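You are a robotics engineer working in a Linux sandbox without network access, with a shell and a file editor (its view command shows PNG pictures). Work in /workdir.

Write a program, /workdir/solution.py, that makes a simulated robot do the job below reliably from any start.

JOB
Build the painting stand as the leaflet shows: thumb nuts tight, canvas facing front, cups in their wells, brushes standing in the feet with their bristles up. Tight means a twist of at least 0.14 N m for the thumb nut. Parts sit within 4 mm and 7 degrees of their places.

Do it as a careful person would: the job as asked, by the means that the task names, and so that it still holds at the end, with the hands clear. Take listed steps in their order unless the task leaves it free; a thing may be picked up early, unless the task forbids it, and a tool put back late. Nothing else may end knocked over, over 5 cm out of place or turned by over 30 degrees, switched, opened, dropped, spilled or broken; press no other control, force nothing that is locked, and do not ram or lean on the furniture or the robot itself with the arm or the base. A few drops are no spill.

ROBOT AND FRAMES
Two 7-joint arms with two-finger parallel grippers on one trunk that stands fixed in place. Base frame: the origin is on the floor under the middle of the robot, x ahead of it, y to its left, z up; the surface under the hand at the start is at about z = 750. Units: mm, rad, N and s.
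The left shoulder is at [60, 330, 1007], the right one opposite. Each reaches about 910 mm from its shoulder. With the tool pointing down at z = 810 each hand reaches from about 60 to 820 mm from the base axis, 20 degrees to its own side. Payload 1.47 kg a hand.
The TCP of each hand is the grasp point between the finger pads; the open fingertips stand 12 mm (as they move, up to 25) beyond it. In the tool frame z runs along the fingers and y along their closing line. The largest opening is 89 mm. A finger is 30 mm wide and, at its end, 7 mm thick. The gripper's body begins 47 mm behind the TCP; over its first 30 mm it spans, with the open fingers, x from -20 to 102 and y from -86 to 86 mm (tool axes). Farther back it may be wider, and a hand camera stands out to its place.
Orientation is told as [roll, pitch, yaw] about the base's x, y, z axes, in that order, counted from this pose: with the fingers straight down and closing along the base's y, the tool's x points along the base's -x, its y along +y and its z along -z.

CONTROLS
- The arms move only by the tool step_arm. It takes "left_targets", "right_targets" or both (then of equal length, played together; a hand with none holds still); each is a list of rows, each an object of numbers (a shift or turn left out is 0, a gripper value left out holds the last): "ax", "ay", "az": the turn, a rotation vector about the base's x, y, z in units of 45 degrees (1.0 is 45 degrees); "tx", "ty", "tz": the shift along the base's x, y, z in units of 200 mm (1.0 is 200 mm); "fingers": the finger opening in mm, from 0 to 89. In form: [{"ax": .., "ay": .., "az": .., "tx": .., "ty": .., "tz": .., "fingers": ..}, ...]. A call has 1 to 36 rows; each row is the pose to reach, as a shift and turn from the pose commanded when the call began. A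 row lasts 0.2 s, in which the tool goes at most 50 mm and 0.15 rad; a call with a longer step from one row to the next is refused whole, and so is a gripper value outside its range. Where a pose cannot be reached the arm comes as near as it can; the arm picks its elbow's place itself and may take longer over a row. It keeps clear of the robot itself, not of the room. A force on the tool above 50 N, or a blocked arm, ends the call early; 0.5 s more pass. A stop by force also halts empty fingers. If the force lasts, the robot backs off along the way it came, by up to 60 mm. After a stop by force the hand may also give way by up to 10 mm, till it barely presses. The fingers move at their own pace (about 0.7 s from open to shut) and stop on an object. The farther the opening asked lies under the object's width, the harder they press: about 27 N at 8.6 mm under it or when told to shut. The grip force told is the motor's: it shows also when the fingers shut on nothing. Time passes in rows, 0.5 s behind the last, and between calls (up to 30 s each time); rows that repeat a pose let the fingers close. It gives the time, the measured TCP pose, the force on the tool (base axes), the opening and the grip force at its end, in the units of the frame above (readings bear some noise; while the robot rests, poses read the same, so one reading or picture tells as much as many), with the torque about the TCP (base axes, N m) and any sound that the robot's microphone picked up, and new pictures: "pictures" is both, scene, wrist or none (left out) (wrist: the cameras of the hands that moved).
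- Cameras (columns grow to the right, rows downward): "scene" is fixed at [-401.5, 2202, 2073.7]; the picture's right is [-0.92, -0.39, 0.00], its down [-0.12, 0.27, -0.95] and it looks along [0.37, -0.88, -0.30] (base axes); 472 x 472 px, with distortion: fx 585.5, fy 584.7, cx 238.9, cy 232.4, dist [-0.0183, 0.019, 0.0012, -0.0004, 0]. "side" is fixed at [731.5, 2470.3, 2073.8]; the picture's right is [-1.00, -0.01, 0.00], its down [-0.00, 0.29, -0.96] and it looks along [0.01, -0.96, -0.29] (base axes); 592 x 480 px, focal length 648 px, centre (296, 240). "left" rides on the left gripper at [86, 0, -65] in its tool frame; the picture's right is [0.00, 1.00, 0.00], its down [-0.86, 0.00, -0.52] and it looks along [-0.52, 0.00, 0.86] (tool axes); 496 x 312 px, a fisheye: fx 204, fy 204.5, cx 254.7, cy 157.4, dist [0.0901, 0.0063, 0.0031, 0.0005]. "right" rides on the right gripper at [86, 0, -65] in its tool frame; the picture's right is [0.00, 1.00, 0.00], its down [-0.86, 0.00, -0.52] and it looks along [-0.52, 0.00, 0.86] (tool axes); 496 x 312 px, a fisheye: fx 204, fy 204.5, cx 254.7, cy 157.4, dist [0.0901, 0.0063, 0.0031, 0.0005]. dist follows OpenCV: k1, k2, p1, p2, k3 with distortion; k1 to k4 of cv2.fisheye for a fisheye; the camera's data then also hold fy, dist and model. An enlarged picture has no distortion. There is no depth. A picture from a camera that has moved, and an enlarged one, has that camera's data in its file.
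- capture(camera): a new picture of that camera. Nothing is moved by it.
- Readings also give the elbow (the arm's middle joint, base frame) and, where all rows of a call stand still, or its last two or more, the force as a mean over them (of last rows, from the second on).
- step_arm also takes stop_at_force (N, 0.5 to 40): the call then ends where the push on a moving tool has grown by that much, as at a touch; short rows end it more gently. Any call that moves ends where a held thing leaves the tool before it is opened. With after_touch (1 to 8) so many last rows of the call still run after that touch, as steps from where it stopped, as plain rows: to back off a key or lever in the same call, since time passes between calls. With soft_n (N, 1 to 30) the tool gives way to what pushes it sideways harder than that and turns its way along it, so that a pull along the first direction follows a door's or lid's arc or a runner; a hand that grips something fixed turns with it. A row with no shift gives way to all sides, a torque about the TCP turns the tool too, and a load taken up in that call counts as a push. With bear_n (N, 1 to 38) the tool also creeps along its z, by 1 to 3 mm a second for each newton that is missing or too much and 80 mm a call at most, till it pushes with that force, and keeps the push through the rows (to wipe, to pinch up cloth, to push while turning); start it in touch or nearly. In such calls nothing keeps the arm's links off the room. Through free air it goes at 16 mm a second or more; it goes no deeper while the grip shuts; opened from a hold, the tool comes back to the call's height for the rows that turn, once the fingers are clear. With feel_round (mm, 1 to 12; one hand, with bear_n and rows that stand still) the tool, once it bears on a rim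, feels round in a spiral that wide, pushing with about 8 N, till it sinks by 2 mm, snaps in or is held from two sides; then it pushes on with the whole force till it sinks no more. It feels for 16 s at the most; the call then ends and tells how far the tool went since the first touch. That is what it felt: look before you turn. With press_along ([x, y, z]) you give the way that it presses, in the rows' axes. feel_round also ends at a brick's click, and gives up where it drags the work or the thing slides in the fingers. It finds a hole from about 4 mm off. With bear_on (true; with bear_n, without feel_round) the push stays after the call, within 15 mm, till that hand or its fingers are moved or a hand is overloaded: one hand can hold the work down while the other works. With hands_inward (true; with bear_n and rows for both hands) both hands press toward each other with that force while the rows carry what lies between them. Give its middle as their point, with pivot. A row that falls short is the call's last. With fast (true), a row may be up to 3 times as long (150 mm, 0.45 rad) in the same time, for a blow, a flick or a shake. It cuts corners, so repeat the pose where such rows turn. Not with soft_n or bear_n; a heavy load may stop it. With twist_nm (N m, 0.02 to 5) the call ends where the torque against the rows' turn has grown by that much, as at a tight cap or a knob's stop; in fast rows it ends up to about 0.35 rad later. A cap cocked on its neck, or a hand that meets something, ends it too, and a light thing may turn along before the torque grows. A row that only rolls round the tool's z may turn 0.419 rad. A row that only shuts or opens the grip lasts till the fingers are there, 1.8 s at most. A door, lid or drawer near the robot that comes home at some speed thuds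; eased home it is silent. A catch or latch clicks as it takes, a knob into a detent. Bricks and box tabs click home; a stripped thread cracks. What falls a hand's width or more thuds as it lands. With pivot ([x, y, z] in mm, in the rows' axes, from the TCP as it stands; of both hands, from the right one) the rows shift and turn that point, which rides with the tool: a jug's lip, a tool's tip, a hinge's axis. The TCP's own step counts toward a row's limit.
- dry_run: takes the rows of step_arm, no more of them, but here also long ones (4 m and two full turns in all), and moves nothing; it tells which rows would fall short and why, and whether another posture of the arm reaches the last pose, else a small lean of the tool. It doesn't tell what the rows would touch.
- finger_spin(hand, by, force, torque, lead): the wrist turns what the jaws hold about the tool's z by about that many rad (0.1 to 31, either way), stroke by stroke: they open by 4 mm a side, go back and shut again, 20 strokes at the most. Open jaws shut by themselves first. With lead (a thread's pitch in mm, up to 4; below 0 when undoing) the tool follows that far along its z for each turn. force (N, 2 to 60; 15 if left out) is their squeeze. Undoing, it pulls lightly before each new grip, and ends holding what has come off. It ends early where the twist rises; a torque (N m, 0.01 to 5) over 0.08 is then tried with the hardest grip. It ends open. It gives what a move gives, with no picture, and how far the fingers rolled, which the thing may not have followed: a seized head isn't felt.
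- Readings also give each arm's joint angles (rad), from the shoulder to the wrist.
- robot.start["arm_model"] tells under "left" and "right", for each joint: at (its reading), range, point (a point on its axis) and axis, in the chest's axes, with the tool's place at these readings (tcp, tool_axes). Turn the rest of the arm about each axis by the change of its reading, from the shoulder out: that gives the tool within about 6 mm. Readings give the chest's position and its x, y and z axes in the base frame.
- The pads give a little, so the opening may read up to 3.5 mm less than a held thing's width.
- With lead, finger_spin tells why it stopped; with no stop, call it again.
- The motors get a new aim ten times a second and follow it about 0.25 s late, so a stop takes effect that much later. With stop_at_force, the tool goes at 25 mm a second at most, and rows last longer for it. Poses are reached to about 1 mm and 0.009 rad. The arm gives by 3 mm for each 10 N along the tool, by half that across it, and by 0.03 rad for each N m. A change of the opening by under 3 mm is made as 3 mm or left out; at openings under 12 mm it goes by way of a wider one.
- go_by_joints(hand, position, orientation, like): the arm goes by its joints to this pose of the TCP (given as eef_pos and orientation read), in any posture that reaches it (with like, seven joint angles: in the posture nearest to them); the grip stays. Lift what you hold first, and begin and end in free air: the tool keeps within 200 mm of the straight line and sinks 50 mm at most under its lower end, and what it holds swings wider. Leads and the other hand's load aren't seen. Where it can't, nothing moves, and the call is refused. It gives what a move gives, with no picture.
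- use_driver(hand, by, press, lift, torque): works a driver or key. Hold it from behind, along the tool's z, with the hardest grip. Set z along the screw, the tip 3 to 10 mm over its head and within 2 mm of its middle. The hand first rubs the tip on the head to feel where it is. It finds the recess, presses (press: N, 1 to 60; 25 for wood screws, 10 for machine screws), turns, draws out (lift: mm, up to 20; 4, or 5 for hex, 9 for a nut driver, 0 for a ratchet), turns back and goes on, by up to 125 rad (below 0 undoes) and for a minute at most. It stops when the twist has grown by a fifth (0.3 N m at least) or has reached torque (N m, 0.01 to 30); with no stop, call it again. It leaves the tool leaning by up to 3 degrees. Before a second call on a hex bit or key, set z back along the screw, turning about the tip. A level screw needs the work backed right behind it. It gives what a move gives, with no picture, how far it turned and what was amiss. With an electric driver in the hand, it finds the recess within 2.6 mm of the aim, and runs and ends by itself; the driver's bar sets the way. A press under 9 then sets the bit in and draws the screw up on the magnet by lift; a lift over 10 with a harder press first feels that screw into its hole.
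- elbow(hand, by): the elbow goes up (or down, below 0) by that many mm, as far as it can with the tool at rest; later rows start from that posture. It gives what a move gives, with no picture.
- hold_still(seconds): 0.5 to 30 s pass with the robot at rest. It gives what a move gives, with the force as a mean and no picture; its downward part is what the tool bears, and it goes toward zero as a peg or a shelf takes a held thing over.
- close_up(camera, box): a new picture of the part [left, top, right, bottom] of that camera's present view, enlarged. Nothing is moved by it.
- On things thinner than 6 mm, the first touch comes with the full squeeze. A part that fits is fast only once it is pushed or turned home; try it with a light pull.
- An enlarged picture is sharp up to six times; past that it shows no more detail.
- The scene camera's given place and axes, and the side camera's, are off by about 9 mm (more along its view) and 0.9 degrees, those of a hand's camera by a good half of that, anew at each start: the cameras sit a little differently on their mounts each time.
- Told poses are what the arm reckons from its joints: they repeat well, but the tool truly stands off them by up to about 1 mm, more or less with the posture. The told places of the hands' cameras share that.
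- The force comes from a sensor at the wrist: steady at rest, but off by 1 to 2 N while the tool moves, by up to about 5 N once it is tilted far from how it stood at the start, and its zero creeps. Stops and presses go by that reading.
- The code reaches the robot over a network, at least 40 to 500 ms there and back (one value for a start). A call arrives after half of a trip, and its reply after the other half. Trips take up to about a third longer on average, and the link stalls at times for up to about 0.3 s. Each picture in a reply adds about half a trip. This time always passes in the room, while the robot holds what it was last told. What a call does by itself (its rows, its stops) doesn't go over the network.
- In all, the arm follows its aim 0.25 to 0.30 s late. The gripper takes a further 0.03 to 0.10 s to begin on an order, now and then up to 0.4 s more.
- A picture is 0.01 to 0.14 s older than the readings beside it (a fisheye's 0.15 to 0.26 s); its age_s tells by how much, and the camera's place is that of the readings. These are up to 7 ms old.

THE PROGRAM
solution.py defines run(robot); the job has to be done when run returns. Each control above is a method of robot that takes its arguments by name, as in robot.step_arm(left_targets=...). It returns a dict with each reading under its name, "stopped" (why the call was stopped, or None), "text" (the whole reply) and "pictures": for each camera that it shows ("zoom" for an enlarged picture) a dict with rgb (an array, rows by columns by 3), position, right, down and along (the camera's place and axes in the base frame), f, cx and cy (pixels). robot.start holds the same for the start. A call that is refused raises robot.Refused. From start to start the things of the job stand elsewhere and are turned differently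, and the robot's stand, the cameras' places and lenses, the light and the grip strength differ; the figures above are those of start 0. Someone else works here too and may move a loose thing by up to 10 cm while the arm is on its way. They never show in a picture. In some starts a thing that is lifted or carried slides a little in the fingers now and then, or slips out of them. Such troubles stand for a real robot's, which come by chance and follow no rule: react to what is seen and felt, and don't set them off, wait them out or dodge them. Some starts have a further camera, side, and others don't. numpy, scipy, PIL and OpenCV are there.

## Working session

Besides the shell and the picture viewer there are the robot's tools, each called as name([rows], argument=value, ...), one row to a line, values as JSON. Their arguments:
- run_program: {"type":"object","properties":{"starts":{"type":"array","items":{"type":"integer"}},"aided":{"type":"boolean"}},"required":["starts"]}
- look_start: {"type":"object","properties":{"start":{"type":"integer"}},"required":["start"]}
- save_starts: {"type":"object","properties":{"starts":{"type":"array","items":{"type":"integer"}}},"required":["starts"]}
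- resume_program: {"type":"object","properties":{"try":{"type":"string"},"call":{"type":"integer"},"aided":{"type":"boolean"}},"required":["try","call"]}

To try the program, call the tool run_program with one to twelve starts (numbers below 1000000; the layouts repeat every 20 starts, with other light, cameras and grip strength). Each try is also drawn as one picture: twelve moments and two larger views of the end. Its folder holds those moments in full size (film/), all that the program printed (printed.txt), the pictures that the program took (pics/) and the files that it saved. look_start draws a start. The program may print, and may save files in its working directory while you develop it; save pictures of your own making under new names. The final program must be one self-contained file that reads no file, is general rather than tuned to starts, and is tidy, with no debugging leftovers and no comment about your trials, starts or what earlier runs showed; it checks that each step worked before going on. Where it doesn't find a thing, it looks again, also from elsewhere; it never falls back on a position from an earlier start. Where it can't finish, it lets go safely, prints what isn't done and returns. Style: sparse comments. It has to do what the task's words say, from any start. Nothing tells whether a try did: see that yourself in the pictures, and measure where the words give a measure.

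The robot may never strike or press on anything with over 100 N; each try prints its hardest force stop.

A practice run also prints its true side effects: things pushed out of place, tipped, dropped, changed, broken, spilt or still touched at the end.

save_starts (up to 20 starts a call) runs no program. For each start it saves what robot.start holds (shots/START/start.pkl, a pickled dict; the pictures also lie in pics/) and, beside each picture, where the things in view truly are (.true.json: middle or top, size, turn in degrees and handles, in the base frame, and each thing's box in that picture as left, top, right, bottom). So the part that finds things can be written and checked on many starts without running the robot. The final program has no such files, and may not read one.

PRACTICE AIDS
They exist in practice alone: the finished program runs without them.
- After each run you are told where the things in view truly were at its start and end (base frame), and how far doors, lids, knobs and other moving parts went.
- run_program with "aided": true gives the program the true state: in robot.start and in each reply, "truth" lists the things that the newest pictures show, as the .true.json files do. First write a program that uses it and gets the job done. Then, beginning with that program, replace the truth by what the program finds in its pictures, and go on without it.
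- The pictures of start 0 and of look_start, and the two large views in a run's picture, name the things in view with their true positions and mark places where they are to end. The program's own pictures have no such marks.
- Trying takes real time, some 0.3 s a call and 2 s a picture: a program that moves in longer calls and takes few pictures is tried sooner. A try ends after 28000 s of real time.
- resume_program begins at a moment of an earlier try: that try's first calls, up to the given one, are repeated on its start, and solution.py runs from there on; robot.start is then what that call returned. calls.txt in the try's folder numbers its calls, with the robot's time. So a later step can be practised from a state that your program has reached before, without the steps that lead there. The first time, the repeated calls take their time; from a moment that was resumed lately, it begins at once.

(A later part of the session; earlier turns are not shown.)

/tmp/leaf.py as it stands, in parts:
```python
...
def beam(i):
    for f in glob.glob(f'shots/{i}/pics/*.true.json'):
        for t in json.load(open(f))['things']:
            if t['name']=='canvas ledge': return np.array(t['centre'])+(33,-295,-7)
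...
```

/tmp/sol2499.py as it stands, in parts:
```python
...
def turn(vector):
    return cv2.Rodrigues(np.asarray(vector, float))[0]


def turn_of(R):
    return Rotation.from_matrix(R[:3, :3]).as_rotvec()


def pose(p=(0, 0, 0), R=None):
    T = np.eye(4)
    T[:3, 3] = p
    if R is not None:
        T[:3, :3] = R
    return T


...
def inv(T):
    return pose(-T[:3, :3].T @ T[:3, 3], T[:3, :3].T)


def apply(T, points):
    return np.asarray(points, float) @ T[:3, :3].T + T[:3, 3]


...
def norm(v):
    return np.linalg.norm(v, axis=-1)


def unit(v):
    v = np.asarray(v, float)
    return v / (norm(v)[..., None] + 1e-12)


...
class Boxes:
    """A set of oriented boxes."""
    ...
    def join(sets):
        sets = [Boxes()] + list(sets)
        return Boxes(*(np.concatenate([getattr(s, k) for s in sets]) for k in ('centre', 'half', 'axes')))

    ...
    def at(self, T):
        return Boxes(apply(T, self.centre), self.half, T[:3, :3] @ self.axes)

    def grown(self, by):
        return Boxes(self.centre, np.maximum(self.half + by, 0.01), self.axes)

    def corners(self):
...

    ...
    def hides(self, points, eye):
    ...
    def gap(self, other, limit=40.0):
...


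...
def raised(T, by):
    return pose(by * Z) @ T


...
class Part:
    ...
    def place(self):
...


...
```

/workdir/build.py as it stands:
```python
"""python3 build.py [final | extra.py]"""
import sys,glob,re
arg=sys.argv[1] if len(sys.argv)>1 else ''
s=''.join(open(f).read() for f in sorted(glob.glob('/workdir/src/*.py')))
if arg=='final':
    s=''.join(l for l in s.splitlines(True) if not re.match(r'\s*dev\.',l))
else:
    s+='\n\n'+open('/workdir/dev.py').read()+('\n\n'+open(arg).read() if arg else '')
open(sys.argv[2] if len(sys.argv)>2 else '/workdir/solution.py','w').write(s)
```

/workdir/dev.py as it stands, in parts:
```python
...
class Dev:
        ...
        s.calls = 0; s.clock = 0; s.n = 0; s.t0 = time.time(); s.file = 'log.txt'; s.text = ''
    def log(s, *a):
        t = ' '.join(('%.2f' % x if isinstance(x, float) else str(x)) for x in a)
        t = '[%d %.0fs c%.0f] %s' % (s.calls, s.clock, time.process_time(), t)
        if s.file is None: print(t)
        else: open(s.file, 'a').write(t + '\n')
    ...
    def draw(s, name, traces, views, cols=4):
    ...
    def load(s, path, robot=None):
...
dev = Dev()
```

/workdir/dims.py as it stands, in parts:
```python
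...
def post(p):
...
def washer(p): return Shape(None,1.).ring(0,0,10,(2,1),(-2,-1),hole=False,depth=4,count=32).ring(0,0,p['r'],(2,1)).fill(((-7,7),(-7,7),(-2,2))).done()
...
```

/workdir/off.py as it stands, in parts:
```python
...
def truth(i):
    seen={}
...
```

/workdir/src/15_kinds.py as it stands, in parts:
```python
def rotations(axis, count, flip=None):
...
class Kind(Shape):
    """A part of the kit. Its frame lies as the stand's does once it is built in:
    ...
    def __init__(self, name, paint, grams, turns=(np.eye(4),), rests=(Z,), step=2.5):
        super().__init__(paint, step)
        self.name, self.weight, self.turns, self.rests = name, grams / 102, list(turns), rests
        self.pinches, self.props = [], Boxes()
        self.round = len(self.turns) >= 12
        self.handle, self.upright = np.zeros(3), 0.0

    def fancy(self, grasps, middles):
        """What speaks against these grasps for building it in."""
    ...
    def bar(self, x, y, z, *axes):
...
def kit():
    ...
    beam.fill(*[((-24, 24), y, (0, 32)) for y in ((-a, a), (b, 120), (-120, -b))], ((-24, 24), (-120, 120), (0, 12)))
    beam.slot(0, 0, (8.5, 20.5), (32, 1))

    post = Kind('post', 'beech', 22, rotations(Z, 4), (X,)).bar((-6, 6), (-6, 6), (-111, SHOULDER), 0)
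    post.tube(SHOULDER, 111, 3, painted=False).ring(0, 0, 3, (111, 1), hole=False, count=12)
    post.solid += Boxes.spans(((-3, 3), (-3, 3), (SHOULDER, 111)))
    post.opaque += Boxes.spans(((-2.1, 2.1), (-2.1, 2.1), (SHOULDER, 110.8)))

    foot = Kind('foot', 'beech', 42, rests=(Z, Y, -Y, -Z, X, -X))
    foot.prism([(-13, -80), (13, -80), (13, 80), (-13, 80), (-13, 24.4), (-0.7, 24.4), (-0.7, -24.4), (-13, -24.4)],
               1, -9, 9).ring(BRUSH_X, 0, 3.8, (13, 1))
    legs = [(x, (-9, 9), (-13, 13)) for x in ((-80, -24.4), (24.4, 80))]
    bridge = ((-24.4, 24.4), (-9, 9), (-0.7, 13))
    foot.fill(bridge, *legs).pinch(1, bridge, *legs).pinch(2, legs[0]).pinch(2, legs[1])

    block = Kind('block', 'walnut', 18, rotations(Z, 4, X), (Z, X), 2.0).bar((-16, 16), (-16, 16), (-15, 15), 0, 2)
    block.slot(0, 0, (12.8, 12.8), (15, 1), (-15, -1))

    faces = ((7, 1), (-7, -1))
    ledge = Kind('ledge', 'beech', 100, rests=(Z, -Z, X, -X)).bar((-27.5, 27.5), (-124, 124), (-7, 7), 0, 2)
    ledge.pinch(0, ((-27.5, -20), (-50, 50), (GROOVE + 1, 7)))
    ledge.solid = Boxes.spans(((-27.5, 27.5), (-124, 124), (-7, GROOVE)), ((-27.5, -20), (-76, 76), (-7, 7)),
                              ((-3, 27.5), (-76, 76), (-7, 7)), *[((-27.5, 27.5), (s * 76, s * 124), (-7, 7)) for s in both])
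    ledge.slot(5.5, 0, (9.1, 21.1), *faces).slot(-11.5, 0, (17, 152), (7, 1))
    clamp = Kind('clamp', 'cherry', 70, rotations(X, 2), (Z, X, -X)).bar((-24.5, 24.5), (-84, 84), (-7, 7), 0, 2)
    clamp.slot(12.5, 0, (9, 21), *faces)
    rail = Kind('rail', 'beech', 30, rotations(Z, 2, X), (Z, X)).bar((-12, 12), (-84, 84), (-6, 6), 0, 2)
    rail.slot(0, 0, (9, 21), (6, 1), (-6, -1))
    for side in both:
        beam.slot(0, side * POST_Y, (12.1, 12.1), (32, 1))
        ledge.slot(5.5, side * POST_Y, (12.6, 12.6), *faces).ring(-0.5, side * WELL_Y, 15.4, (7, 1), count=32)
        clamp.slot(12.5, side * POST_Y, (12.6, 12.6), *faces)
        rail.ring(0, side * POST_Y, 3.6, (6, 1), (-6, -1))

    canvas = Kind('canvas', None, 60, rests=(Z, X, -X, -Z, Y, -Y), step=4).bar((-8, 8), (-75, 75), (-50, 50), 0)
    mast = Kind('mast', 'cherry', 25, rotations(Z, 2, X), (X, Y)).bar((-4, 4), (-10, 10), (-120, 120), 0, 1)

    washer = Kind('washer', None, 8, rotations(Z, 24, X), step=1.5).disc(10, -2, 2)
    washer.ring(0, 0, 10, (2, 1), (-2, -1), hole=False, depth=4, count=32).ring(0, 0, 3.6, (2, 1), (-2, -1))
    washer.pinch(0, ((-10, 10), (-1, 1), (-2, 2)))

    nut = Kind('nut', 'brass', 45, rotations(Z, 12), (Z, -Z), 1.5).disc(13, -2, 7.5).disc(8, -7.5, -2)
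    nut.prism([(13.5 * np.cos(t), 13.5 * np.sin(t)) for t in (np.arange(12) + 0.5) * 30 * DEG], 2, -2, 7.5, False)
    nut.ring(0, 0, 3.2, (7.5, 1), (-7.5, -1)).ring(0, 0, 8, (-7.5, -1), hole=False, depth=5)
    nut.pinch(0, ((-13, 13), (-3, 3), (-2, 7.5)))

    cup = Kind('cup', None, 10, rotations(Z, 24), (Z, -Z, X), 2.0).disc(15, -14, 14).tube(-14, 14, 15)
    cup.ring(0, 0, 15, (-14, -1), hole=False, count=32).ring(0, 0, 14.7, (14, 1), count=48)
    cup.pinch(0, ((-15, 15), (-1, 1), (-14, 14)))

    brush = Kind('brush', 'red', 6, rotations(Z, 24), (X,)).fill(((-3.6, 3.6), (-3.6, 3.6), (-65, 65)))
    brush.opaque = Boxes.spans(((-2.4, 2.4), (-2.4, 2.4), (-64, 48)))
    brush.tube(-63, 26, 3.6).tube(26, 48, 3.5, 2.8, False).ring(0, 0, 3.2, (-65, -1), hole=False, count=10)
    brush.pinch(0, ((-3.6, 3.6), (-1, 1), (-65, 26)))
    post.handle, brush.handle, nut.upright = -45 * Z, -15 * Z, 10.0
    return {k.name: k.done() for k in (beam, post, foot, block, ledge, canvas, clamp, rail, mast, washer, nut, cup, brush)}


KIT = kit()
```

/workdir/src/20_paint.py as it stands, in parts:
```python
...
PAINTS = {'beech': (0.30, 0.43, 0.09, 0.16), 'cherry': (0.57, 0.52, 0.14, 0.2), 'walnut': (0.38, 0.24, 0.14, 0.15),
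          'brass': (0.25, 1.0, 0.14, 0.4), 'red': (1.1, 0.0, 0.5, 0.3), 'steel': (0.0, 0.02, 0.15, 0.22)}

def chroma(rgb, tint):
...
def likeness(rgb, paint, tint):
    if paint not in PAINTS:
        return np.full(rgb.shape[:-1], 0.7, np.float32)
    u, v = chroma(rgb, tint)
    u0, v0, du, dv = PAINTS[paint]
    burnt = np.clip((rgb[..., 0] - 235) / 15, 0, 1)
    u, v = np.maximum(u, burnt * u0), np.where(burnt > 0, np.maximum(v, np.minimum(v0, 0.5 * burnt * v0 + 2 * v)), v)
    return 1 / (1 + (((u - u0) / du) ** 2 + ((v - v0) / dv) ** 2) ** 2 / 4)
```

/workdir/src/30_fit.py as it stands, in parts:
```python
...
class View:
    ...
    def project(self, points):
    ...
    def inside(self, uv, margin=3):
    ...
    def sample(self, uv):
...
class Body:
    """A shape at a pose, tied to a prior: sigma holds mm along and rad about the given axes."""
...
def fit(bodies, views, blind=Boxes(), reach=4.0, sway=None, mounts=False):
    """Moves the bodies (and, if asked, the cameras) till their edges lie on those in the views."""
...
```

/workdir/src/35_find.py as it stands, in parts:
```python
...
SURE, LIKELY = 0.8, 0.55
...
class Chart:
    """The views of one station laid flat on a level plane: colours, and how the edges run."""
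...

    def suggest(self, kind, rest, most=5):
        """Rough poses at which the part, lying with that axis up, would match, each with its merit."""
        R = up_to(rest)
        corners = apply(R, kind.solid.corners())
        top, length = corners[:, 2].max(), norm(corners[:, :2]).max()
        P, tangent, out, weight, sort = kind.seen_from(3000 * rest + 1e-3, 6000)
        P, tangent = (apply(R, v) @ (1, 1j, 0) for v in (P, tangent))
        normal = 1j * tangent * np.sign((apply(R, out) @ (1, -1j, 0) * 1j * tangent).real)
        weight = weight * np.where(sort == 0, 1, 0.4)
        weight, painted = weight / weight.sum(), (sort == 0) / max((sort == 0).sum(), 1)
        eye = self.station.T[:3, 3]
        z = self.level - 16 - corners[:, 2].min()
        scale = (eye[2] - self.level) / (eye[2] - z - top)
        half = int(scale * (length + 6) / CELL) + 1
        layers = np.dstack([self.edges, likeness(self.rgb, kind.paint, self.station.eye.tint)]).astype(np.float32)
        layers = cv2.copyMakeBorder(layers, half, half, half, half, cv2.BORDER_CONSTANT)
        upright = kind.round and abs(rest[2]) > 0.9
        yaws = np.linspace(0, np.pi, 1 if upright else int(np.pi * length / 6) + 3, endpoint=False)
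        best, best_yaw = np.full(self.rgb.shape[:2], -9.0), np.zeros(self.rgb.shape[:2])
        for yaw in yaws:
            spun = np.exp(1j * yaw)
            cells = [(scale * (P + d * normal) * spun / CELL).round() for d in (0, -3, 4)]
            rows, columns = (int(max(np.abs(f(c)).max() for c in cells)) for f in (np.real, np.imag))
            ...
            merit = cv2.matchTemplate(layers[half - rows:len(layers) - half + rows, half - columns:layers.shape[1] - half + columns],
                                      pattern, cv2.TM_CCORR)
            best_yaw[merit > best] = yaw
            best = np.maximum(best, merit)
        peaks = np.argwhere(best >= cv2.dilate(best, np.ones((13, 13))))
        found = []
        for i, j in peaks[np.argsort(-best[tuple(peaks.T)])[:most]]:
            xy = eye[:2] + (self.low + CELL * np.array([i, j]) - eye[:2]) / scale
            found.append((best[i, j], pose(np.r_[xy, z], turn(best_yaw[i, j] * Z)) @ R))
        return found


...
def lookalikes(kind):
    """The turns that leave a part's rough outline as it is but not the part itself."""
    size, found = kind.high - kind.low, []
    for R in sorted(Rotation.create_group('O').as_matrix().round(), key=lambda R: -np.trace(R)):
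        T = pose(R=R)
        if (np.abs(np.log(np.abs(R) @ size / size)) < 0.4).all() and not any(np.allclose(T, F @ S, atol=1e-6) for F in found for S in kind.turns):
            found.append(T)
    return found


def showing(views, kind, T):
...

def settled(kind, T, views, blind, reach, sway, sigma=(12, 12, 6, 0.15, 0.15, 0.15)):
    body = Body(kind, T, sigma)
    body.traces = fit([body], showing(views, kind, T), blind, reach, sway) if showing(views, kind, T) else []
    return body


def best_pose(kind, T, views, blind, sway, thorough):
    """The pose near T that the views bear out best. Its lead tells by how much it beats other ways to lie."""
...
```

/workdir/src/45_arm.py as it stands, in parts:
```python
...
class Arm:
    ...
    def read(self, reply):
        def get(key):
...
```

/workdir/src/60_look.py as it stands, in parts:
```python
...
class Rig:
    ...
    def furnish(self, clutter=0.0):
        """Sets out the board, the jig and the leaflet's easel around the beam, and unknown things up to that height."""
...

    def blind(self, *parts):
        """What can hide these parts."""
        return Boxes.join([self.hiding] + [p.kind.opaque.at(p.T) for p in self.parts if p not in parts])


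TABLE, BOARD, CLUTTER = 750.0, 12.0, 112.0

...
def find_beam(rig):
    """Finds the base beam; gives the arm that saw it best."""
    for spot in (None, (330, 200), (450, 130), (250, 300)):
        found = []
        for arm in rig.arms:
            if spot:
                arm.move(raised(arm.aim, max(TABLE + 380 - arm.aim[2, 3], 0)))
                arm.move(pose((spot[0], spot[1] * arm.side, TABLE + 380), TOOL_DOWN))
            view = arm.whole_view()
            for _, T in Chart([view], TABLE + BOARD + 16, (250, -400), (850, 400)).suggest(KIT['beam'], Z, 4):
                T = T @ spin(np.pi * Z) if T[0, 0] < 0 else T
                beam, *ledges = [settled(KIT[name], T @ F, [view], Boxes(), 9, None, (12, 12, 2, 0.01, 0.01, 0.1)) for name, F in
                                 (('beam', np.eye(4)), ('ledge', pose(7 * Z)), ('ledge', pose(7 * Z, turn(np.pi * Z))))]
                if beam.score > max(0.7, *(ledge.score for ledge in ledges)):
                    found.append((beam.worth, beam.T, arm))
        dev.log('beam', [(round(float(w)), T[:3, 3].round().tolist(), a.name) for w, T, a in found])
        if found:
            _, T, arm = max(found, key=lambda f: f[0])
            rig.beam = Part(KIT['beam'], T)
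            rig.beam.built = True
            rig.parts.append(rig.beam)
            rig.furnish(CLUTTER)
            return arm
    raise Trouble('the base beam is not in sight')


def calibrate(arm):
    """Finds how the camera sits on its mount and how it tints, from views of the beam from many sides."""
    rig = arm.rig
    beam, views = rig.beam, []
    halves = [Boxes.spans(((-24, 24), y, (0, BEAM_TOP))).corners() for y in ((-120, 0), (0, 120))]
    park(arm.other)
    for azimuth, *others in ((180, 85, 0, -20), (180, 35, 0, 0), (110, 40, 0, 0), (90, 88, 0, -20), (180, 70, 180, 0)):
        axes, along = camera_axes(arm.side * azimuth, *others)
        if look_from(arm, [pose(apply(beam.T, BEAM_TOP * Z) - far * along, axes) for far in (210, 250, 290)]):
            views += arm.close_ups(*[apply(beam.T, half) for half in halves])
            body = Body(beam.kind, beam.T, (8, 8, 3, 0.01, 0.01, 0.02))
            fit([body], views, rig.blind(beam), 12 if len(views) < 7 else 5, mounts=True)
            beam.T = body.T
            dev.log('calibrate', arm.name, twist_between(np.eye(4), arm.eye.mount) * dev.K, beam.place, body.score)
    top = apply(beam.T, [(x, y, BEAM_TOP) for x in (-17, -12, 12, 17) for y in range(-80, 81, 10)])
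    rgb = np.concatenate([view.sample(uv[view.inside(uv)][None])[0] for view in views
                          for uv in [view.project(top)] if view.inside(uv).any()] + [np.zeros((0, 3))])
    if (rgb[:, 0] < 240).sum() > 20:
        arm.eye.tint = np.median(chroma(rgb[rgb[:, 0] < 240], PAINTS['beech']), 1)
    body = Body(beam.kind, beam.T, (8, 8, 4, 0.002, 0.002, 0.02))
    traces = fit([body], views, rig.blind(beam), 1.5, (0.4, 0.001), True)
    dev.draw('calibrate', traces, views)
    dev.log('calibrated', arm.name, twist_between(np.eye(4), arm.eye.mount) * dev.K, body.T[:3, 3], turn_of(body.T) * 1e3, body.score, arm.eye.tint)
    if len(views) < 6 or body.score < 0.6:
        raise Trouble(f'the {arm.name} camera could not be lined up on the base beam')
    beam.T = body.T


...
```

```bash
cd /workdir; for d in runs/013*; do echo $d; grep -h "calibrated\|overlook\|REF" $d/log.txt | cut -c1-200; done
```

```text
runs/013_start0
[21 33s c5] calibrated left [ 1.84 -0.24 -1.56 -3.81 16.11 -4.18] [525.2   19.68 762.38] [ 0.86 -5.65  1.81] 0.93 [-0.04 -0.06]
[29 42s c5] overlook left 6 [ 568.3  171.1 1109.8]
[37 55s c5] overlook left 6 [ 574.3  400.5 1110. ]
[59 97s c6] calibrated right [ 1.38 -1.03 -3.44  3.66 -1.01  0.64] [525.15  19.   761.6 ] [-1.65 -6.15 -0.14] 0.91 [-0.01 -0.04]
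[67 106s c6] overlook right 6 [ 568.2 -149.7 1109.6]
[75 119s c6] overlook right 6 [ 574.9 -378.8 1110. ]
runs/013_start1
[22 23s c5] calibrated left [-6.14 -1.94  3.77  0.2  12.5  -5.17] [526.51 -30.17 763.57] [ -0.03 -10.25   5.23] 0.95 [0.06 0.05]
[30 30s c5] overlook left 6 [ 569.9  132.4 1117. ]
[38 39s c5] overlook left 6 [ 575.8  362.7 1116.8]
[59 65s c6] calibrated right [ 2.19 -3.63 -8.58 -0.71  2.73 -7.66] [525.15 -30.61 759.48] [ -0.79 -10.68   1.2 ] 0.86 [0.03 0.06]
[67 72s c6] overlook right 6 [ 569.5 -187.7 1117.3]
[75 81s c6] overlook right 6 [ 576.1 -417.7 1116.7]
runs/013_start12
[22 24s c4] calibrated left [-0.57  1.61  8.89 -2.66  0.13 -5.57] [524.96 -29.34 761.93] [-0.65 -7.94  0.45] 0.95 [-0.01  0.01]
[30 32s c4] overlook left 6 [ 562.3  131.7 1115.9]
[38 41s c5] overlook left 6 [ 568.7  362.  1116.2]
[59 67s c6] calibrated right [ 0.4   0.32 -5.53  2.96  0.65  9.62] [525.84 -30.01 761.12] [ 2.51 -8.47 -3.41] 0.83 [-0.06 -0.05]
[67 74s c6] overlook right 6 [ 562.8 -188.  1116. ]
[75 83s c6] overlook right 6 [ 569.3 -418.2 1116. ]
runs/013_start13
[21 30s c4] calibrated left [-0.3  -2.66 -8.22 -8.34  9.53  0.42] [525.55  20.7  761.95] [ 1.03 -6.43  0.2 ] 0.96 [-0.04 -0.02]
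[29 39s c5] overlook left 6 [ 572.9  177.3 1105.3]
[37 51s c5] overlook left 6 [ 579.7  407.5 1105.8]
[59 89s c6] calibrated right [ 3.75  6.34 -1.6   0.18 -2.95  1.75] [525.62  19.43 761.78] [-1.12 -6.86 -1.56] 0.93 [-0.04 -0.02]
[67 98s c6] overlook right 6 [ 573.2 -141.9 1105. ]
[75 110s c6] overlook right 6 [ 579.6 -372.3 1105.2]
runs/013_start14
[22 31s c5] calibrated left [ 0.39 -3.75  0.29 -4.49  7.1  -0.4 ] [525.49 -29.01 761.58] [ 1.89 -6.22 -1.34] 0.95 [-0.02  0.02]
[30 40s c5] overlook left 6 [ 570.7  127.6 1112.5]
[37 46s c5] overlook left 6 [ 571.   385.8 1112.3]
[58 79s c6] calibrated right [-2.4  -2.43  4.89 -1.58  3.83 -0.89] [525.55 -29.68 761.8 ] [ 2.17 -6.13  1.24] 0.94 [-0.01  0.02]
[66 88s c6] overlook right 6 [ 569.9 -192.4 1112.4]
[74 100s c6] overlook right 6 [ 577.2 -423.4 1112.1]
runs/013_start18
[17 24s c4] calibrated left [ -1.05  -0.06  -1.81 -18.15  12.56  -2.07] [426.15  20.85 761.53] [ 3.82 -8.72  2.86] 0.90 [ 0.02 -0.01]
[25 34s c4] overlook left 6 [ 469.6  149.  1110.7]
[33 41s c5] overlook left 6 [ 469.4  408.9 1110.3]
[49 68s c5] calibrated right [-3.43 -0.48  5.26  0.14 -2.64 12.42] [425.53  18.86 760.84] [-4.16 -5.82  0.64] 0.91 [-0.05 -0.06]
[57 77s c5] overlook right 6 [ 469.4 -110.8 1111. ]
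[65 84s c5] overlook right 6 [ 469.6 -371.4 1110.1]
runs/013_start19
[21 23s c5] calibrated left [ 0.11  2.01 -7.97  3.52 -8.08  2.91] [476.83 -80.81 762.  ] [ 3.72 -8.54 -5.52] 0.92 [-0.01  0.03]
[29 31s c5] overlook left 6 [ 531.5   53.4 1106.5]
[37 35s c5] overlook left 6 [ 532.1  313.3 1105.4]
[57 62s c6] calibrated right [ 1.3   2.89 10.51 12.64  6.2   2.5 ] [475.39 -80.52 761.53] [-0.77 -4.84  0.34] 0.94 [-0.01 -0.02]
[65 70s c6] overlook right 6 [ 525.1 -236.2 1105.8]
[73 79s c6] overlook right 6 [ 531.7 -466.6 1105.9]
runs/013_start2
[23 26s c5] calibrated left [ 0.59  2.78  1.68 -1.11 -6.71 -9.47] [573.95  20.02 761.28] [ 5.03 -6.81 -1.29] 0.87 [-0.08 -0.04]
[31 35s c5] overlook left 6 [ 573.   183.3 1081.7]
[39 43s c5] overlook left 6 [ 579.1  413.4 1081.2]
[61 68s c6] calibrated right [ 1.28  4.86 -6.89 -6.91 -0.24 -6.18] [575.45  19.83 761.62] [-0.21 -7.42 -0.22] 0.88 [-0.01 -0.01]
[69 74s c6] overlook right 6 [ 572.2 -136.1 1081.8]
[77 83s c6] overlook right 6 [ 578.9 -366.4 1081.2]
runs/013_start4
[21 23s c5] calibrated left [ 0.51 -0.28  2.41  1.41  0.95 -5.06] [473.39 -79.16 762.14] [ 3.2  -3.48 -1.87] 0.87 [-0.02  0.  ]
[29 31s c5] overlook left 6 [ 523.7   49.8 1112. ]
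[37 37s c5] overlook left 6 [ 523.4  308.8 1112.2]
[57 65s c6] calibrated right [ 6.93  3.56  6.05  4.77  5.42 -1.23] [474.73 -79.72 761.95] [ 2.57 -6.65 -1.05] 0.89 [-0.08 -0.05]
[65 72s c6] overlook right 6 [ 517. -240. 1112.]
[73 81s c6] overlook right 6 [ 523.5 -470.4 1111.9]
runs/013_start5
[23 25s c5] calibrated left [ 1.44 -0.97  0.88  3.97  5.5  -2.14] [526.09 -81.05 762.18] [ 2.39 -8.17  1.15] 0.79 [-0.03 -0.03]
[31 32s c5] overlook left 6 [ 537.4   43.4 1083.8]
[38 34s c5] overlook left 6 [ 570.4  336.  1113.4]
[59 60s c6] calibrated right [-1.76  1.34  5.9  -5.6  -6.99  7.18] [525.11 -79.82 761.49] [  1.83 -11.09   2.33] 0.93 [-0.08 -0.05]
[67 68s c6] overlook right 6 [ 571.2 -246.  1113.3]
[75 76s c6] overlook right 6 [ 577.8 -477.1 1113.5]
runs/013_start7
[20 21s c5] calibrated left [-2.14 -0.31 12.41 -3.12  5.86  8.42] [474.21 -30.41 761.34] [ 1.83 -6.4   0.94] 0.96 [-0.02  0.03]
[28 29s c5] overlook left 6 [ 519.1   99.  1120.5]
[36 33s c5] overlook left 6 [ 519.   359.2 1120.6]
[55 55s c6] calibrated right [  1.87   3.2  -10.76 -11.65   5.25   0.95] [474.75 -28.82 762.05] [  2.01 -11.05   2.49] 0.87 [-0.03  0.  ]
[63 63s c6] overlook right 6 [ 518.6 -160.9 1121.4]
[71 72s c6] overlook right 6 [ 519.4 -420.6 1120.7]
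runs/013_start9
[22 29s c4] calibrated left [ 0.11  1.82 -7.54 -6.1  -2.53  0.35] [626.27 120.83 761.97] [ 0.34 -8.17 -1.23] 0.86 [0.01 0.01]
[30 37s c5] overlook left 6 [ 627.4  282.1 1075. ]
[38 46s c5] overlook left 6 [ 573.9  551.9 1055.8]
[52 67s c5] calibrated right [ 0.03 -5.95  0.69 -6.97 -4.53  5.13] [625.35 120.41 761.85] [ 4.53 -5.46 -1.87] 0.85 [-0.07 -0.03]
[60 74s c5] overlook right 6 [ 566.9  -77.3 1054.9]
[67 77s c5] overlook right 6 [ 627.4 -297.8 1074.9]
```

```bash
cd /workdir
cat >> src/35_find.py <<'EOF'


def overlap(kind, T, others):
    """Whether the part would take up room that one of the others has."""
    return kind.solid.grown(-2).at(T).gap(Boxes.join(o.solid.at(at) for o, at in others), 1) < -0.5


def recognise(kinds, sights, rig, without=()):
    """Looks for parts of these kinds in the views of some stations; gives the bodies found."""
    views = sum(sights, [])
    level = rig.middle[2] + 10
    charts = []
    for sight in filter(None, sights):
        below = sight[0].station.T[:2, 3]
        charts.append(Chart(sight, level, below - (250, 230), below + (330, 230)))
    known = [(p.kind, p.T) for p in rig.parts if p not in without]
    wanted, found, tried, doubtful = list(kinds), [], {}, []

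    def taken():
        return known + [(b.shape, b.T) for b in found]

    def examine(kind, T, thorough):
        blind = Boxes.join([rig.hiding] + [k.opaque.at(at) for k, at in taken()])
        body = best_pose(kind, T, views, blind, (0.7, 0.001), thorough)
        lowest = apply(body.T, kind.solid.corners())[:, 2].min()
        return body if lowest > rig.middle[2] - BOARD - 5 and body.count > 30 else None

    def accept(bodies, least):
        for body in sorted(bodies, key=lambda b: -b.score):
            if body.score > least and body.shape in wanted and not overlap(body.shape, body.T, taken()):
                wanted.remove(body.shape)
                found.append(body)

    for thorough in (False, True):
        for kind in dict.fromkeys(wanted):
            hints = [hint for rest in (kind.rests[1:] if thorough else kind.rests[:1]) for chart in charts
                     for hint in chart.suggest(kind, rest)]
            tried[kind] = sorted(tried.get(kind, []) + hints, key=lambda hint: -hint[0])
            seen = []
            for merit, T in tried[kind]:
                if kind not in wanted or len(seen) > 3 + wanted.count(kind):
                    break
                if overlap(kind, T, taken()) or any(norm(T[:3, 3] - S[:3, 3]) < 12 and abs(T[2, :3] @ S[2, :3]) > 0.9 for S in seen):
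                    continue
                seen.append(T)
                body = examine(kind, T, thorough)
                dev.log('   try', kind.name, thorough, float(merit), T[:3, 3].round(), *([body.T[:3, 3].round(), body.score, body.count, body.lead] if body else []), level=1)
                if body:
                    doubtful.append(body)
                    accept([body], SURE)
    accept(doubtful, LIKELY)
    return found
EOF
python3 - <<'EOF'
s=open('dev.py').read().replace("def log(s, *a):\n","def log(s, *a, level=0):\n        if level > s.verbose: return\n").replace("    K = (1","    verbose = 0\n    K = (1");open('dev.py','w').write(s)
p='/workdir/src/15_kinds.py';s=open(p).read()
s=s.replace("Kind('washer', None","Kind('washer', 'steel'").replace("Kind('cup', None","Kind('cup', 'steel'")
s=s.replace("rests=(Z, Y, -Y, -Z, X, -X)","rests=(Z, Y, X)").replace("rests=(Z, -Z, X, -X)","rests=(Z, X)").replace("(Z, X, -X)).bar((-24.5","(Z, X)).bar((-24.5").replace("rests=(Z, X, -X, -Z, Y, -Y)","rests=(Z, X, Y)").replace("rotations(Z, 12), (Z, -Z), 1.5","rotations(Z, 12), (Z, X), 1.5").replace("(Z, -Z, X), 2.0)","(Z, X), 2.0)").replace("rotations(Z, 4, X), (Z, X), 2.0","rotations(Z, 4, X), step=2.0")
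s+="""STOCK = [KIT[name] for name in ('ledge', 'canvas', 'clamp', 'rail', 'foot', 'foot', 'mast', 'post', 'post', 'block', 'block',
                                'brush', 'brush', 'nut', 'nut', 'cup', 'cup', 'washer', 'washer')]
"""
open(p,'w').write(s)
EOF
cat > t_rec.py <<'EOF'
exec(open('/workdir/off.py').read())
import time
dev.verbose=int(os.environ.get('V',0))
for i in map(int,sys.argv[1:]):
    rig,sights=dev.load(sorted(glob.glob(f'runs/01[34]_start{i}/k*_survey.pkl'))[-1]);t=time.process_time()
    rig.furnish()
    found=recognise(STOCK,sights,rig)
    tr=truth(i);out=[]
    for b in found:
        n=b.shape.name;ds=[b.T[:3,3]-c for m,c in tr if m==n];d=min(ds,key=norm) if ds else np.zeros(3)
        out.append('%s%s %.2f/%d%s'%(n,'' if norm(d)<3.5 else '!!'+str(d.round().astype(int).tolist()),b.score,min(b.lead,999),'' if abs(b.T[2,:3]@b.shape.rests[0])>.995 else ' up'+str(b.T[2,:3].round(1).tolist())))
    print(i,'%.0fs'%(time.process_time()-t),len(found),' | '.join(out))
    dev.calls=i;os.chdir('/tmp')
    vs=sum(sights,[])
    for b in found: b.tr=fit([b],showing(vs,b.shape,b.T),rig.hiding,.5,None)
    dev.draw('rec',[t for b in found for t in b.tr],vs,6);os.chdir('/workdir')
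EOF
V=1 python3 t_rec.py 0 | cut -c1-900
```

```text
[0 0s c3]    try ledge False 1.12 [491. 313. 763.] [492. 315. 769.] 0.98 1683.12 367.52
[0 0s c4]    try canvas False 0.91 [549. 306. 806.] [555. 308. 812.] 0.87 302.30 0.31
[0 0s c6]    try clamp False 1.14 [ 575. -232.  763.] [ 575. -231.  768.] 0.99 554.53 193.57
[0 0s c7]    try rail False 0.97 [ 468. -237.  762.] [ 469. -239.  757.] 0.22 492.87 inf
[0 0s c7]    try rail False 0.93 [ 518. -237.  762.] [ 515. -239.  758.] 0.13 480.86 inf
[0 0s c8]    try rail False 0.84 [367. 246. 762.] [368. 246. 763.] 0.95 656.53 inf
[0 0s c9]    try foot False 0.93 [ 469. -233.  769.] [ 469. -231.  774.] 0.95 675.61 83.78
[0 0s c10]    try foot False 0.92 [ 518. -233.  769.] [ 517. -231.  775.] 0.98 615.63 75.52
[0 0s c12]    try mast False 0.80 [ 468. -203.  760.] [ 467. -201.  760.] 0.62 453.76 inf
[0 0s c13]    try mast False 0.79 [ 468. -272.  760.] [ 468. -271.  763.] 0.65 343.10 inf
[0 0s c13]    try mast False 0.77 [ 467. -188.  760.] [ 467. -187.  760.] 0.58 264.77 inf
[0 0s c13]    try mast False 0.75 [ 518. -188.  760.] [ 518. -188.  760.] 0.65 229.35 inf
[0 0s c13]    try mast False 0.74 [ 468. -226.  760.] [ 467. -225.  760.] 0.58 283.24 inf
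[0 0s c15]    try post False 0.94 [606. 303. 762.] [603. 304. 773.] 0.79 477.00 35.10
[0 0s c15]    try post False 0.86 [646. 303. 762.] [643. 301. 784.] 0.75 498.44 16.41
[0 0s c16]    try post False 0.78 [604. 262. 762.] [604. 263. 769.] 0.55 514.85 8.09
[0 0s c16]    try post False 0.73 [648. 262. 762.] [644. 263. 779.] 0.41 518.11 0.11
[0 0s c16]    try post False 0.72 [606. 333. 762.] [602. 331. 775.] 0.83 473.46 70.53
[0 0s c16]    try block False 0.91 [ 486. -403.  771.] [ 486. -403.  773.] 0.97 187.25 28.00
[0 0s c16]    try block False 0.85 [ 359. -366.  771.] [ 355. -367.  761.] 0.93 270.25 58.55
[0 0s c18]    try brush False 1.09 [411.  19. 759.] [413.  20. 768.] 0.96 416.25 55.00
[0 0s c18]    try brush False 1.08 [641.  23. 759.] [639.  20. 768.] 0.98 459.00 73.77
[0 0s c19]    try nut False 1.09 [ 416. -284.  763.] [ 415. -281.  766.] 0.86 209.84 27.22
[0 0s c19]    try nut False 0.93 [425. 470. 763.] [424. 470. 761.] 0.88 230.13 51.08
[0 0s c19]    try cup False 0.61 [ 550. -368.  770.] [ 550. -368.  773.] 0.90 210.00 50.72
[0 0s c19]    try cup False 0.59 [ 620. -368.  770.] [ 620. -367.  771.] 0.80 224.00 40.91
[0 0s c19]    try washer False 0.62 [ 418. -214.  758.]
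[0 0s c19]    try washer False 0.60 [795. 143. 758.] [795. 142. 761.] 0.39 221.00 inf
[0 0s c19]    try washer False 0.60 [ 539. -152.  758.]
[0 0s c19]    try washer False 0.59 [ 418. -157.  758.]
[0 0s c19]    try washer False 0.56 [589. 252. 758.]
[0 0s c19]    try washer False 0.56 [589. 223. 758.]
[0 0s c23]    try mast True 0.80 [ 468. -203.  760.]
[0 0s c23]    try mast True 0.77 [ 467. -188.  760.]
[0 0s c24]    try mast True 0.75 [ 518. -188.  760.] [ 518. -193.  771.] 0.65 452.68 inf
[0 0s c24]    try mast True 0.74 [ 468. -226.  760.]
[0 0s c25]    try mast True 0.74 [ 467. -264.  760.]
[0 0s c25]    try post True 0.94 [606. 303. 762.] [605. 304. 763.] 0.87 353.96 39.75
[0 0s c26]    try post True 0.86 [646. 303. 762.] [643. 305. 774.] 0.81 506.41 35.96
[0 0s c26]    try washer True 0.62 [ 418. -214.  758.] [ 419. -214.  761.] 0.69 198.00 inf
[0 0s c26]    try washer True 0.60 [795. 143. 758.] [795. 143. 761.] 0.56 215.50 inf
[0 0s c27]    try washer True 0.60 [ 539. -152.  758.] [ 542. -156.  759.] 0.58 174.00 inf
[0 0s c27]    try washer True 0.59 [ 418. -157.  758.] [ 417. -156.  757.] 0.72 38.00 inf
[0 0s c27]    try washer True 0.56 [589. 252. 758.]
[0 0s c28]    try washer True 0.56 [589. 223. 758.] [590. 227. 758.] 0.54 72.50 inf
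0 27s 19 ledge 0.98/367 | canvas!![-83, 538, 0] 0.87/0 up[-0.1, 0.1, -1.0] | clamp 0.99/193 | rail 0.95/999 up[0.2, -0.0, 1.0] | foot 0.95/83 | foot 0.98/75 | post!![0, 22, 0] 0.83/70 | block!![0, -2, -4] 0.97/27 | block!![-1, -3, -5] 0.93/58 up[0.0, 1.0, 0.0] | brush!![-1, 0, -4] 0.96/55 | brush!![1, 0, -4] 0.98/73 | nut 0.86/27 up[-0.1, 0.2, 1.0] | nut 0.88/51 up[-0.1, -0.4, 0.9] | cup!![0, -3, -3] 0.90/50 | cup!![0, -2, -5] 0.80/40 | post!![1, -4, -1] 0.81/35 | washer!![-3, -1, -14] 0.72/999 up[-0.0, 0.4, 0.9] | washer!![-1, -4, -10] 0.69/999 up[-0.3, 0.2, 1.0] | mast!![-43, -498, -13] 0.65/999
```

View /tmp/d0000_rec.jpg

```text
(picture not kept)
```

```bash
cd /workdir && python3 - <<'EOF'
p='/workdir/src/35_find.py';s=open(p).read()
s=s.replace('''    def suggest(self, kind, rest, most=5):
        """Rough poses at which the part, lying with that axis up, would match, each with its merit."""''','''    def colour(self, paint):
        like = likeness(self.rgb, paint, self.station.eye.tint)
        if paint == 'steel':
            grey = self.rgb.mean(2) + 5
            like = like * np.clip(np.log(cv2.medianBlur(grey.clip(0, 255).astype(np.uint8), 25) / grey + 1e-3) / 0.2, 0, 1)
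        return like

    def suggest(self, kind, rest, ground, most=5):
        """Rough poses at which the part, lying with that axis up, would match, each with its merit."""''')
s=s.replace('''        z = self.level - 16 - corners[:, 2].min()
        scale = (eye[2] - self.level) / (eye[2] - z - top)
''','''        z = 0.7 * kind.perch - corners[:, 2].min()
        scale = (eye[2] - self.level) / (eye[2] - self.level + 14 - z - top)
''')
s=s.replace("likeness(self.rgb, kind.paint, self.station.eye.tint)]).astype","self.colour(kind.paint)]).astype")
s=s.replace("pose(np.r_[xy, z], turn","pose(np.r_[xy, ground(xy) + z], turn")
s=s.replace('''        T = pose(R=R)
        if (np.abs(np.log(np.abs(R) @ size / size)) < 0.4).all() and not any(np.allclose(T, F @ S, atol=1e-6) for F in found for S in kind.turns):
''','''        T = pose(kind.heart) @ pose(R=R) @ pose(-kind.heart)
        if (np.abs(np.log(np.abs(R) @ size / size)) < 0.4).all() and not any(
                np.allclose(T, F @ S, atol=1e-6) for F in found for S in kind.turns):
''')
s=s.replace('''def settled(kind, T, views, blind, reach, sway, sigma=(12, 12, 6, 0.15, 0.15, 0.15)):
    body = Body(kind, T, sigma)
    body.traces = fit([body], showing(views, kind, T), blind, reach, sway) if showing(views, kind, T) else []
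    return body
''','''def painting(T, views, blind):
    """How colourful the canvas's front looks, and how much brighter its upper half, the sky, is."""
    grid = np.array([(-8, y, z) for y in range(-66, 67, 12) for z in range(-42, 43, 12)])
    points, colours, heights = apply(T, grid), [np.zeros((0, 3))], []
    for view in views:
        eye, uv = view.station.T[:3, 3], view.project(points)
        seen = view.inside(uv) & ~(blind + view.station.blind).hides(points, eye)
        if seen.any() and unit(eye - T[:3, 3]) @ T[:3, 0] < -0.15:
            colours.append(view.sample(uv[seen][None])[0])
            heights += list(grid[seen, 2])
    rgb, upper = np.concatenate(colours), np.array(heights) > 0
    if min(upper.sum(), (~upper).sum()) < 8:
        return 0.0, 0.0
    u, v = chroma(rgb, views[0].station.eye.tint)
    return np.mean(u + v < -0.4), np.log((rgb[upper].mean() + 5) / (rgb[~upper].mean() + 5))


def settled(kind, T, views, blind, reach, sway=None, sigma=(12, 12, 4, 0.1, 0.1, 0.1)):
    body, views = Body(kind, T, sigma), showing(views, kind, T)
    body.traces = fit([body], views, blind, reach, sway) if views else []
    if kind.name == 'canvas':
        colourful, sky = painting(body.T, views, blind)
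        dev.log('painting', float(colourful), float(sky), body.score, level=1)
        body.score *= np.clip(0.6 + 2 * colourful, 0, 1.1)
        body.worth += body.count * min(colourful, 0.3) * (2 + np.sign(sky))
    return body
''')
s=s.replace("for hint in chart.suggest(kind, rest)]","for hint in chart.suggest(kind, rest, rig.ground)]")
s=s.replace('''        below = sight[0].station.T[:2, 3]
''','''        beam, station = Body(rig.beam.kind, rig.beam.T, (0.01, 0.01, 0.01, 1e-5, 1e-5, 1e-5)), sight[0].station
        fit([beam], showing(sight, beam.shape, beam.T), rig.blind(rig.beam), 6, (1.0, 0.004))
        dev.log('registered', station.sway * dev.K, beam.score, beam.count, level=1)
        if beam.score > 0.7:
            station.told = station.T @ inv(station.eye.mount)
        station.sway, below = np.zeros(6), station.T[:2, 3]
''').replace("(0.7, 0.001), thorough","(0.4, 0.0007), thorough")
s=s.replace("return body if lowest > rig.middle[2] - BOARD - 5 and body.count > 30 else None","return body if lowest > rig.middle[2] - BOARD - 5 and body.count > 50 else None")
open(p,'w').write(s)
p='/workdir/src/15_kinds.py';s=open(p).read()
s=s.replace("        self.handle, self.upright = np.zeros(3), 0.0\n","        self.handle, self.upright = np.zeros(3), 0.0\n        self.heart, self.perch = np.zeros(3), 0.0\n")
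s=s.replace("    return {k.name","    post.heart, brush.heart = -11 * Z, -18 * Z\n    post.perch = mast.perch = washer.perch = brush.perch = 7.0\n    return {k.name")
s=s.replace("Kind('canvas', None","Kind('canvas', 'linen'")
s=s.replace("""('ledge', 'canvas', 'clamp', 'rail', 'foot', 'foot', 'mast', 'post', 'post', 'block', 'block',
                                'brush', 'brush', 'nut', 'nut', 'cup', 'cup', 'washer', 'washer')""","""('ledge', 'clamp', 'foot', 'foot', 'rail', 'mast', 'post', 'post', 'block', 'block',
                                'brush', 'brush', 'canvas', 'nut', 'nut', 'cup', 'cup', 'washer', 'washer')""")
open(p,'w').write(s)
p='/workdir/src/20_paint.py';s=open(p).read()
s=s.replace("'steel': (0.0, 0.02, 0.15, 0.22)}","'steel': (0.0, 0.02, 0.15, 0.22),\n          'linen': (0.03, 0.03, 0.13, 0.18)}").replace("""    if paint not in PAINTS:
        return np.full(rgb.shape[:-1], 0.7, np.float32)
""","")
open(p,'w').write(s)
p='/workdir/src/60_look.py';s=open(p).read()
s=s.replace('''    def blind(self''','''    def ground(self, spot):
        """The height of the board or the table there."""
        x, y = apply(inv(self.beam.T), np.r_[spot[:2], self.middle[2]])[:2]
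        return self.middle[2] - (0 if abs(x) < 127 and -416 < y < 426 else BOARD)

    def blind(self''')
s=s.replace(".suggest(KIT['beam'], Z, 4)",".suggest(KIT['beam'], Z, lambda _: TABLE + BOARD, 4)").replace("TABLE + BOARD + 16, (250","TABLE + BOARD + 14, (250")
s=s.replace("""                    found.append((beam.worth, beam.T, arm))""","""                    found.append((beam.worth, pose(beam.T[:3, 3], turn(turn_of(beam.T)[2] * Z)), arm))""")
s=s.replace("body = Body(beam.kind, beam.T, (8, 8, 3, 0.01, 0.01, 0.02))","body = Body(beam.kind, beam.T, (8, 8, 1, LEVEL, LEVEL, 0.02))")
s=s.replace("body = Body(beam.kind, beam.T, (8, 8, 4, 0.002, 0.002, 0.02))","body = Body(beam.kind, raised(beam.T, TABLE + BOARD - beam.place[2]), (8, 8, 0.5, LEVEL, LEVEL, 0.02))")
s=s.replace("CLUTTER = 750.0, 12.0, 112.0","CLUTTER, LEVEL = 750.0, 12.0, 112.0, 1e-5")
open(p,'w').write(s)
EOF
sed -i 's/^    rig.furnish()/    rig.beam.T=pose(rig.beam.place,turn(turn_of(rig.beam.T)[2]*Z));rig.furnish()/' t_rec.py
V=1 python3 t_rec.py 0 | cut -c1-900
```

```text
[0 0s c0] registered [ 0.01  0.47 -0.59 -4.    0.78 -1.09] 0.99 407.81
[0 0s c1] registered [ 0.14 -0.64 -1.68 -1.97  0.29 -1.7 ] 0.98 412.32
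[0 0s c1] registered [ 0.11 -0.3   0.5   1.02  0.16 -0.  ] 0.94 399.55
[0 0s c1] registered [ 0.12  0.25 -0.96  1.93  0.08  0.  ] 0.88 444.33
[0 0s c4]    try ledge False 1.14 [491. 313. 769.] [492. 314. 768.] 0.98 1681.62 373.27
[0 0s c6]    try clamp False 1.12 [ 575. -232.  769.] [ 575. -231.  767.] 0.95 871.55 408.72
[0 0s c9]    try foot False 0.93 [ 469. -233.  775.] [ 469. -231.  775.] 0.96 673.47 89.25
[0 0s c9]    try foot False 0.91 [ 518. -233.  775.] [ 517. -231.  775.] 0.98 615.63 75.59
[0 0s c11]    try rail False 0.83 [368. 245. 756.] [368. 246. 762.] 0.93 657.71 inf
[0 0s c14]    try mast False 1.21 [561. 306. 771.] [561. 309. 772.] 0.99 530.79 inf
[0 0s c17]    try post False 1.00 [603. 307. 773.] [602. 308. 774.] 0.85 489.08 16.95
[0 0s c17]    try post False 0.88 [644. 305. 773.] [642. 308. 774.] 0.89 508.11 24.59
[0 0s c18]    try block False 0.90 [ 487. -402.  765.] [ 486. -402.  774.] 0.94 189.00 29.33
[0 0s c18]    try block False 0.84 [ 360. -366.  765.] [ 356. -366.  763.] 0.92 269.75 56.85
[0 0s c20]    try brush False 1.09 [412.  20. 770.] [413.  19. 771.] 0.98 414.50 99.59
[0 0s c20]    try brush False 1.08 [639.  21. 770.] [638.  19. 772.] 0.99 458.00 112.59
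[0 0s c22] painting 0.01 0.65 0.61
[0 0s c22] painting 0.01 -0.65 0.61
[0 0s c22] painting 0.00 0.00 0.61
[0 0s c22] painting 0.00 0.00 0.61
[0 0s c22]    try canvas False 0.85 [ 639. -228.  812.] [ 639. -231.  811.] 0.37 403.36 6.37
[0 0s c22] painting 0.00 0.00 0.61
[0 0s c22] painting 0.00 0.00 0.56
[0 0s c22] painting 0.00 0.00 0.55
[0 0s c22] painting 0.00 0.00 0.55
[0 0s c22]    try canvas False 0.80 [533. 305. 812.] [530. 301. 818.] 0.37 392.00 21.34
[0 0s c22] painting 0.00 0.00 0.56
[0 0s c22]    try canvas False 0.79 [532. 351. 812.] [530. 347. 814.] 0.34 387.31 inf
[0 0s c22] painting 0.00 0.00 0.57
[0 0s c22]    try canvas False 0.79 [533. 252. 812.] [530. 256. 818.] 0.34 429.98 inf
[0 0s c22] painting 0.00 0.00 0.16
[0 0s c22]    try canvas False 0.72 [ 432. -522.  800.] [ 428. -525.  799.] 0.10 300.01 inf
[0 0s c22]    try nut False 1.11 [ 417. -282.  769.] [ 417. -281.  770.] 0.86 206.50 26.26
[0 0s c23]    try nut False 0.95 [425. 468. 757.] [423. 469. 757.] 0.61 227.89 10.69
[0 0s c23]    try nut False 0.46 [ 624. -365.  769.] [ 623. -365.  775.] 0.16 185.45 inf
[0 0s c23]    try nut False 0.45 [ 552. -365.  769.] [ 551. -365.  773.] 0.16 235.96 inf
[0 0s c23]    try nut False 0.34 [585. 246. 769.] [584. 248. 764.] 0.18 196.90 inf
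[0 0s c23]    try cup False 0.61 [ 550. -366.  776.] [ 550. -366.  776.] 0.84 239.00 47.31
[0 0s c23]    try cup False 0.60 [ 620. -366.  776.] [ 620. -366.  774.] 0.78 249.00 40.96
[0 0s c23]    try cup False 0.47 [430. 466. 764.]
[0 0s c23]    try cup False 0.37 [621. 245. 776.] [621. 246. 777.] 0.26 291.00 inf
[0 0s c23]    try cup False 0.36 [ 427. -211.  776.] [ 427. -212.  771.] 0.33 412.00 inf
[0 0s c23]    try washer False 0.71 [ 420. -211.  769.] [ 420. -211.  771.] 0.86 241.00 inf
[0 0s c24]    try washer False 0.70 [788. 142. 757.] [789. 140. 759.] 0.33 216.00 inf
[0 0s c24]    try washer False 0.68 [ 420. -157.  769.] [ 420. -156.  770.] 0.85 186.00 inf
[0 0s c27] painting 0.00 -0.01 0.31
[0 0s c27] painting 0.00 0.05 0.09
[0 0s c27] painting 0.00 -0.01 0.16
[0 0s c27] painting 0.00 0.00 0.23
[0 0s c27] painting 0.00 0.00 0.19
[0 0s c27] painting 0.00 -0.02 0.22
[0 0s c27] painting 0.00 -0.02 0.18
[0 0s c27]    try canvas True 1.09 [584. 333. 837.] [582. 328. 838.] 0.18 257.22 inf
[0 0s c27] painting 0.00 -0.08 0.24
[0 0s c27] painting 0.00 -0.02 0.08
[0 0s c27] painting 0.00 0.03 0.19
[0 0s c27] painting 0.00 0.00 0.21
[0 0s c28] painting 0.00 0.00 0.13
[0 0s c28] painting 0.00 -0.09 0.20
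[0 0s c28] painting 0.00 -0.04 0.23
[0 0s c28]    try canvas True 1.08 [584. 345. 837.] [583. 342. 828.] 0.14 262.24 inf
[0 0s c28] painting 0.00 0.03 0.20
[0 0s c28] painting 0.00 0.02 0.11
[0 0s c28] painting 0.00 0.04 0.14
[0 0s c28] painting 0.00 0.00 0.21
[0 0s c28] painting 0.00 0.00 0.13
[0 0s c28] painting 0.00 -0.03 0.14
[0 0s c28] painting 0.00 0.09 0.16
[0 0s c28]    try canvas True 1.05 [584. 248. 837.] [582. 248. 832.] 0.12 321.56 inf
[0 0s c28] painting 0.00 -0.14 0.18
[0 0s c28] painting 0.00 -0.11 0.09
[0 0s c29] painting 0.00 -0.03 0.20
[0 0s c29] painting 0.00 0.00 0.19
[0 0s c29] painting 0.00 0.00 0.13
[0 0s c29] painting 0.00 -0.18 0.10
[0 0s c29] painting 0.00 -0.08 0.20
[0 0s c29]    try canvas True 1.02 [584. 362. 837.] [584. 362. 832.] 0.11 261.52 inf
[0 0s c29] painting 0.00 0.03 0.20
[0 0s c29] painting 0.00 0.01 0.10
[0 0s c29] painting 0.00 0.03 0.17
[0 0s c29] painting 0.00 0.00 0.18
[0 0s c29] painting 0.00 0.00 0.12
[0 0s c29] painting 0.00 -0.03 0.13
[0 0s c29] painting 0.00 0.02 0.13
[0 0s c29]    try canvas True 1.00 [584. 260. 837.] [583. 260. 832.] 0.12 319.33 inf
[0 0s c30]    try nut True 0.95 [425. 468. 757.] [424. 468. 760.] 0.89 233.55 62.49
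[0 0s c31]    try cup True 0.94 [534. 418. 777.] [534. 417. 785.] 0.76 144.00 15.74
[0 0s c32]    try cup True 0.93 [534. 362. 777.] [534. 361. 788.] 0.76 140.75 23.42
[0 0s c32]    try cup True 0.92 [534. 227. 777.] [535. 229. 777.] 0.60 311.25 28.58
[0 0s c34]    try cup True 0.90 [534. 268. 777.] [535. 269. 776.] 0.59 337.25 46.58
[0 0s c35]    try cup True 0.89 [534. 308. 777.] [535. 310. 778.] 0.64 244.75 22.98
0 34s 18 ledge 0.98/373 | clamp 0.95/408 | foot 0.96/89 | foot 0.98/75 | rail 0.93/999 up[0.2, -0.0, 1.0] | mast 0.99/999 | post 0.85/16 | post 0.89/24 | block 0.94/29 | block 0.92/56 up[0.0, 1.0, -0.0] | brush 0.98/99 | brush 0.99/112 | nut 0.86/26 | cup 0.84/47 | washer 0.86/999 | washer 0.85/999 | nut 0.89/62 up[-0.0, -0.4, 0.9] | cup 0.78/40
```

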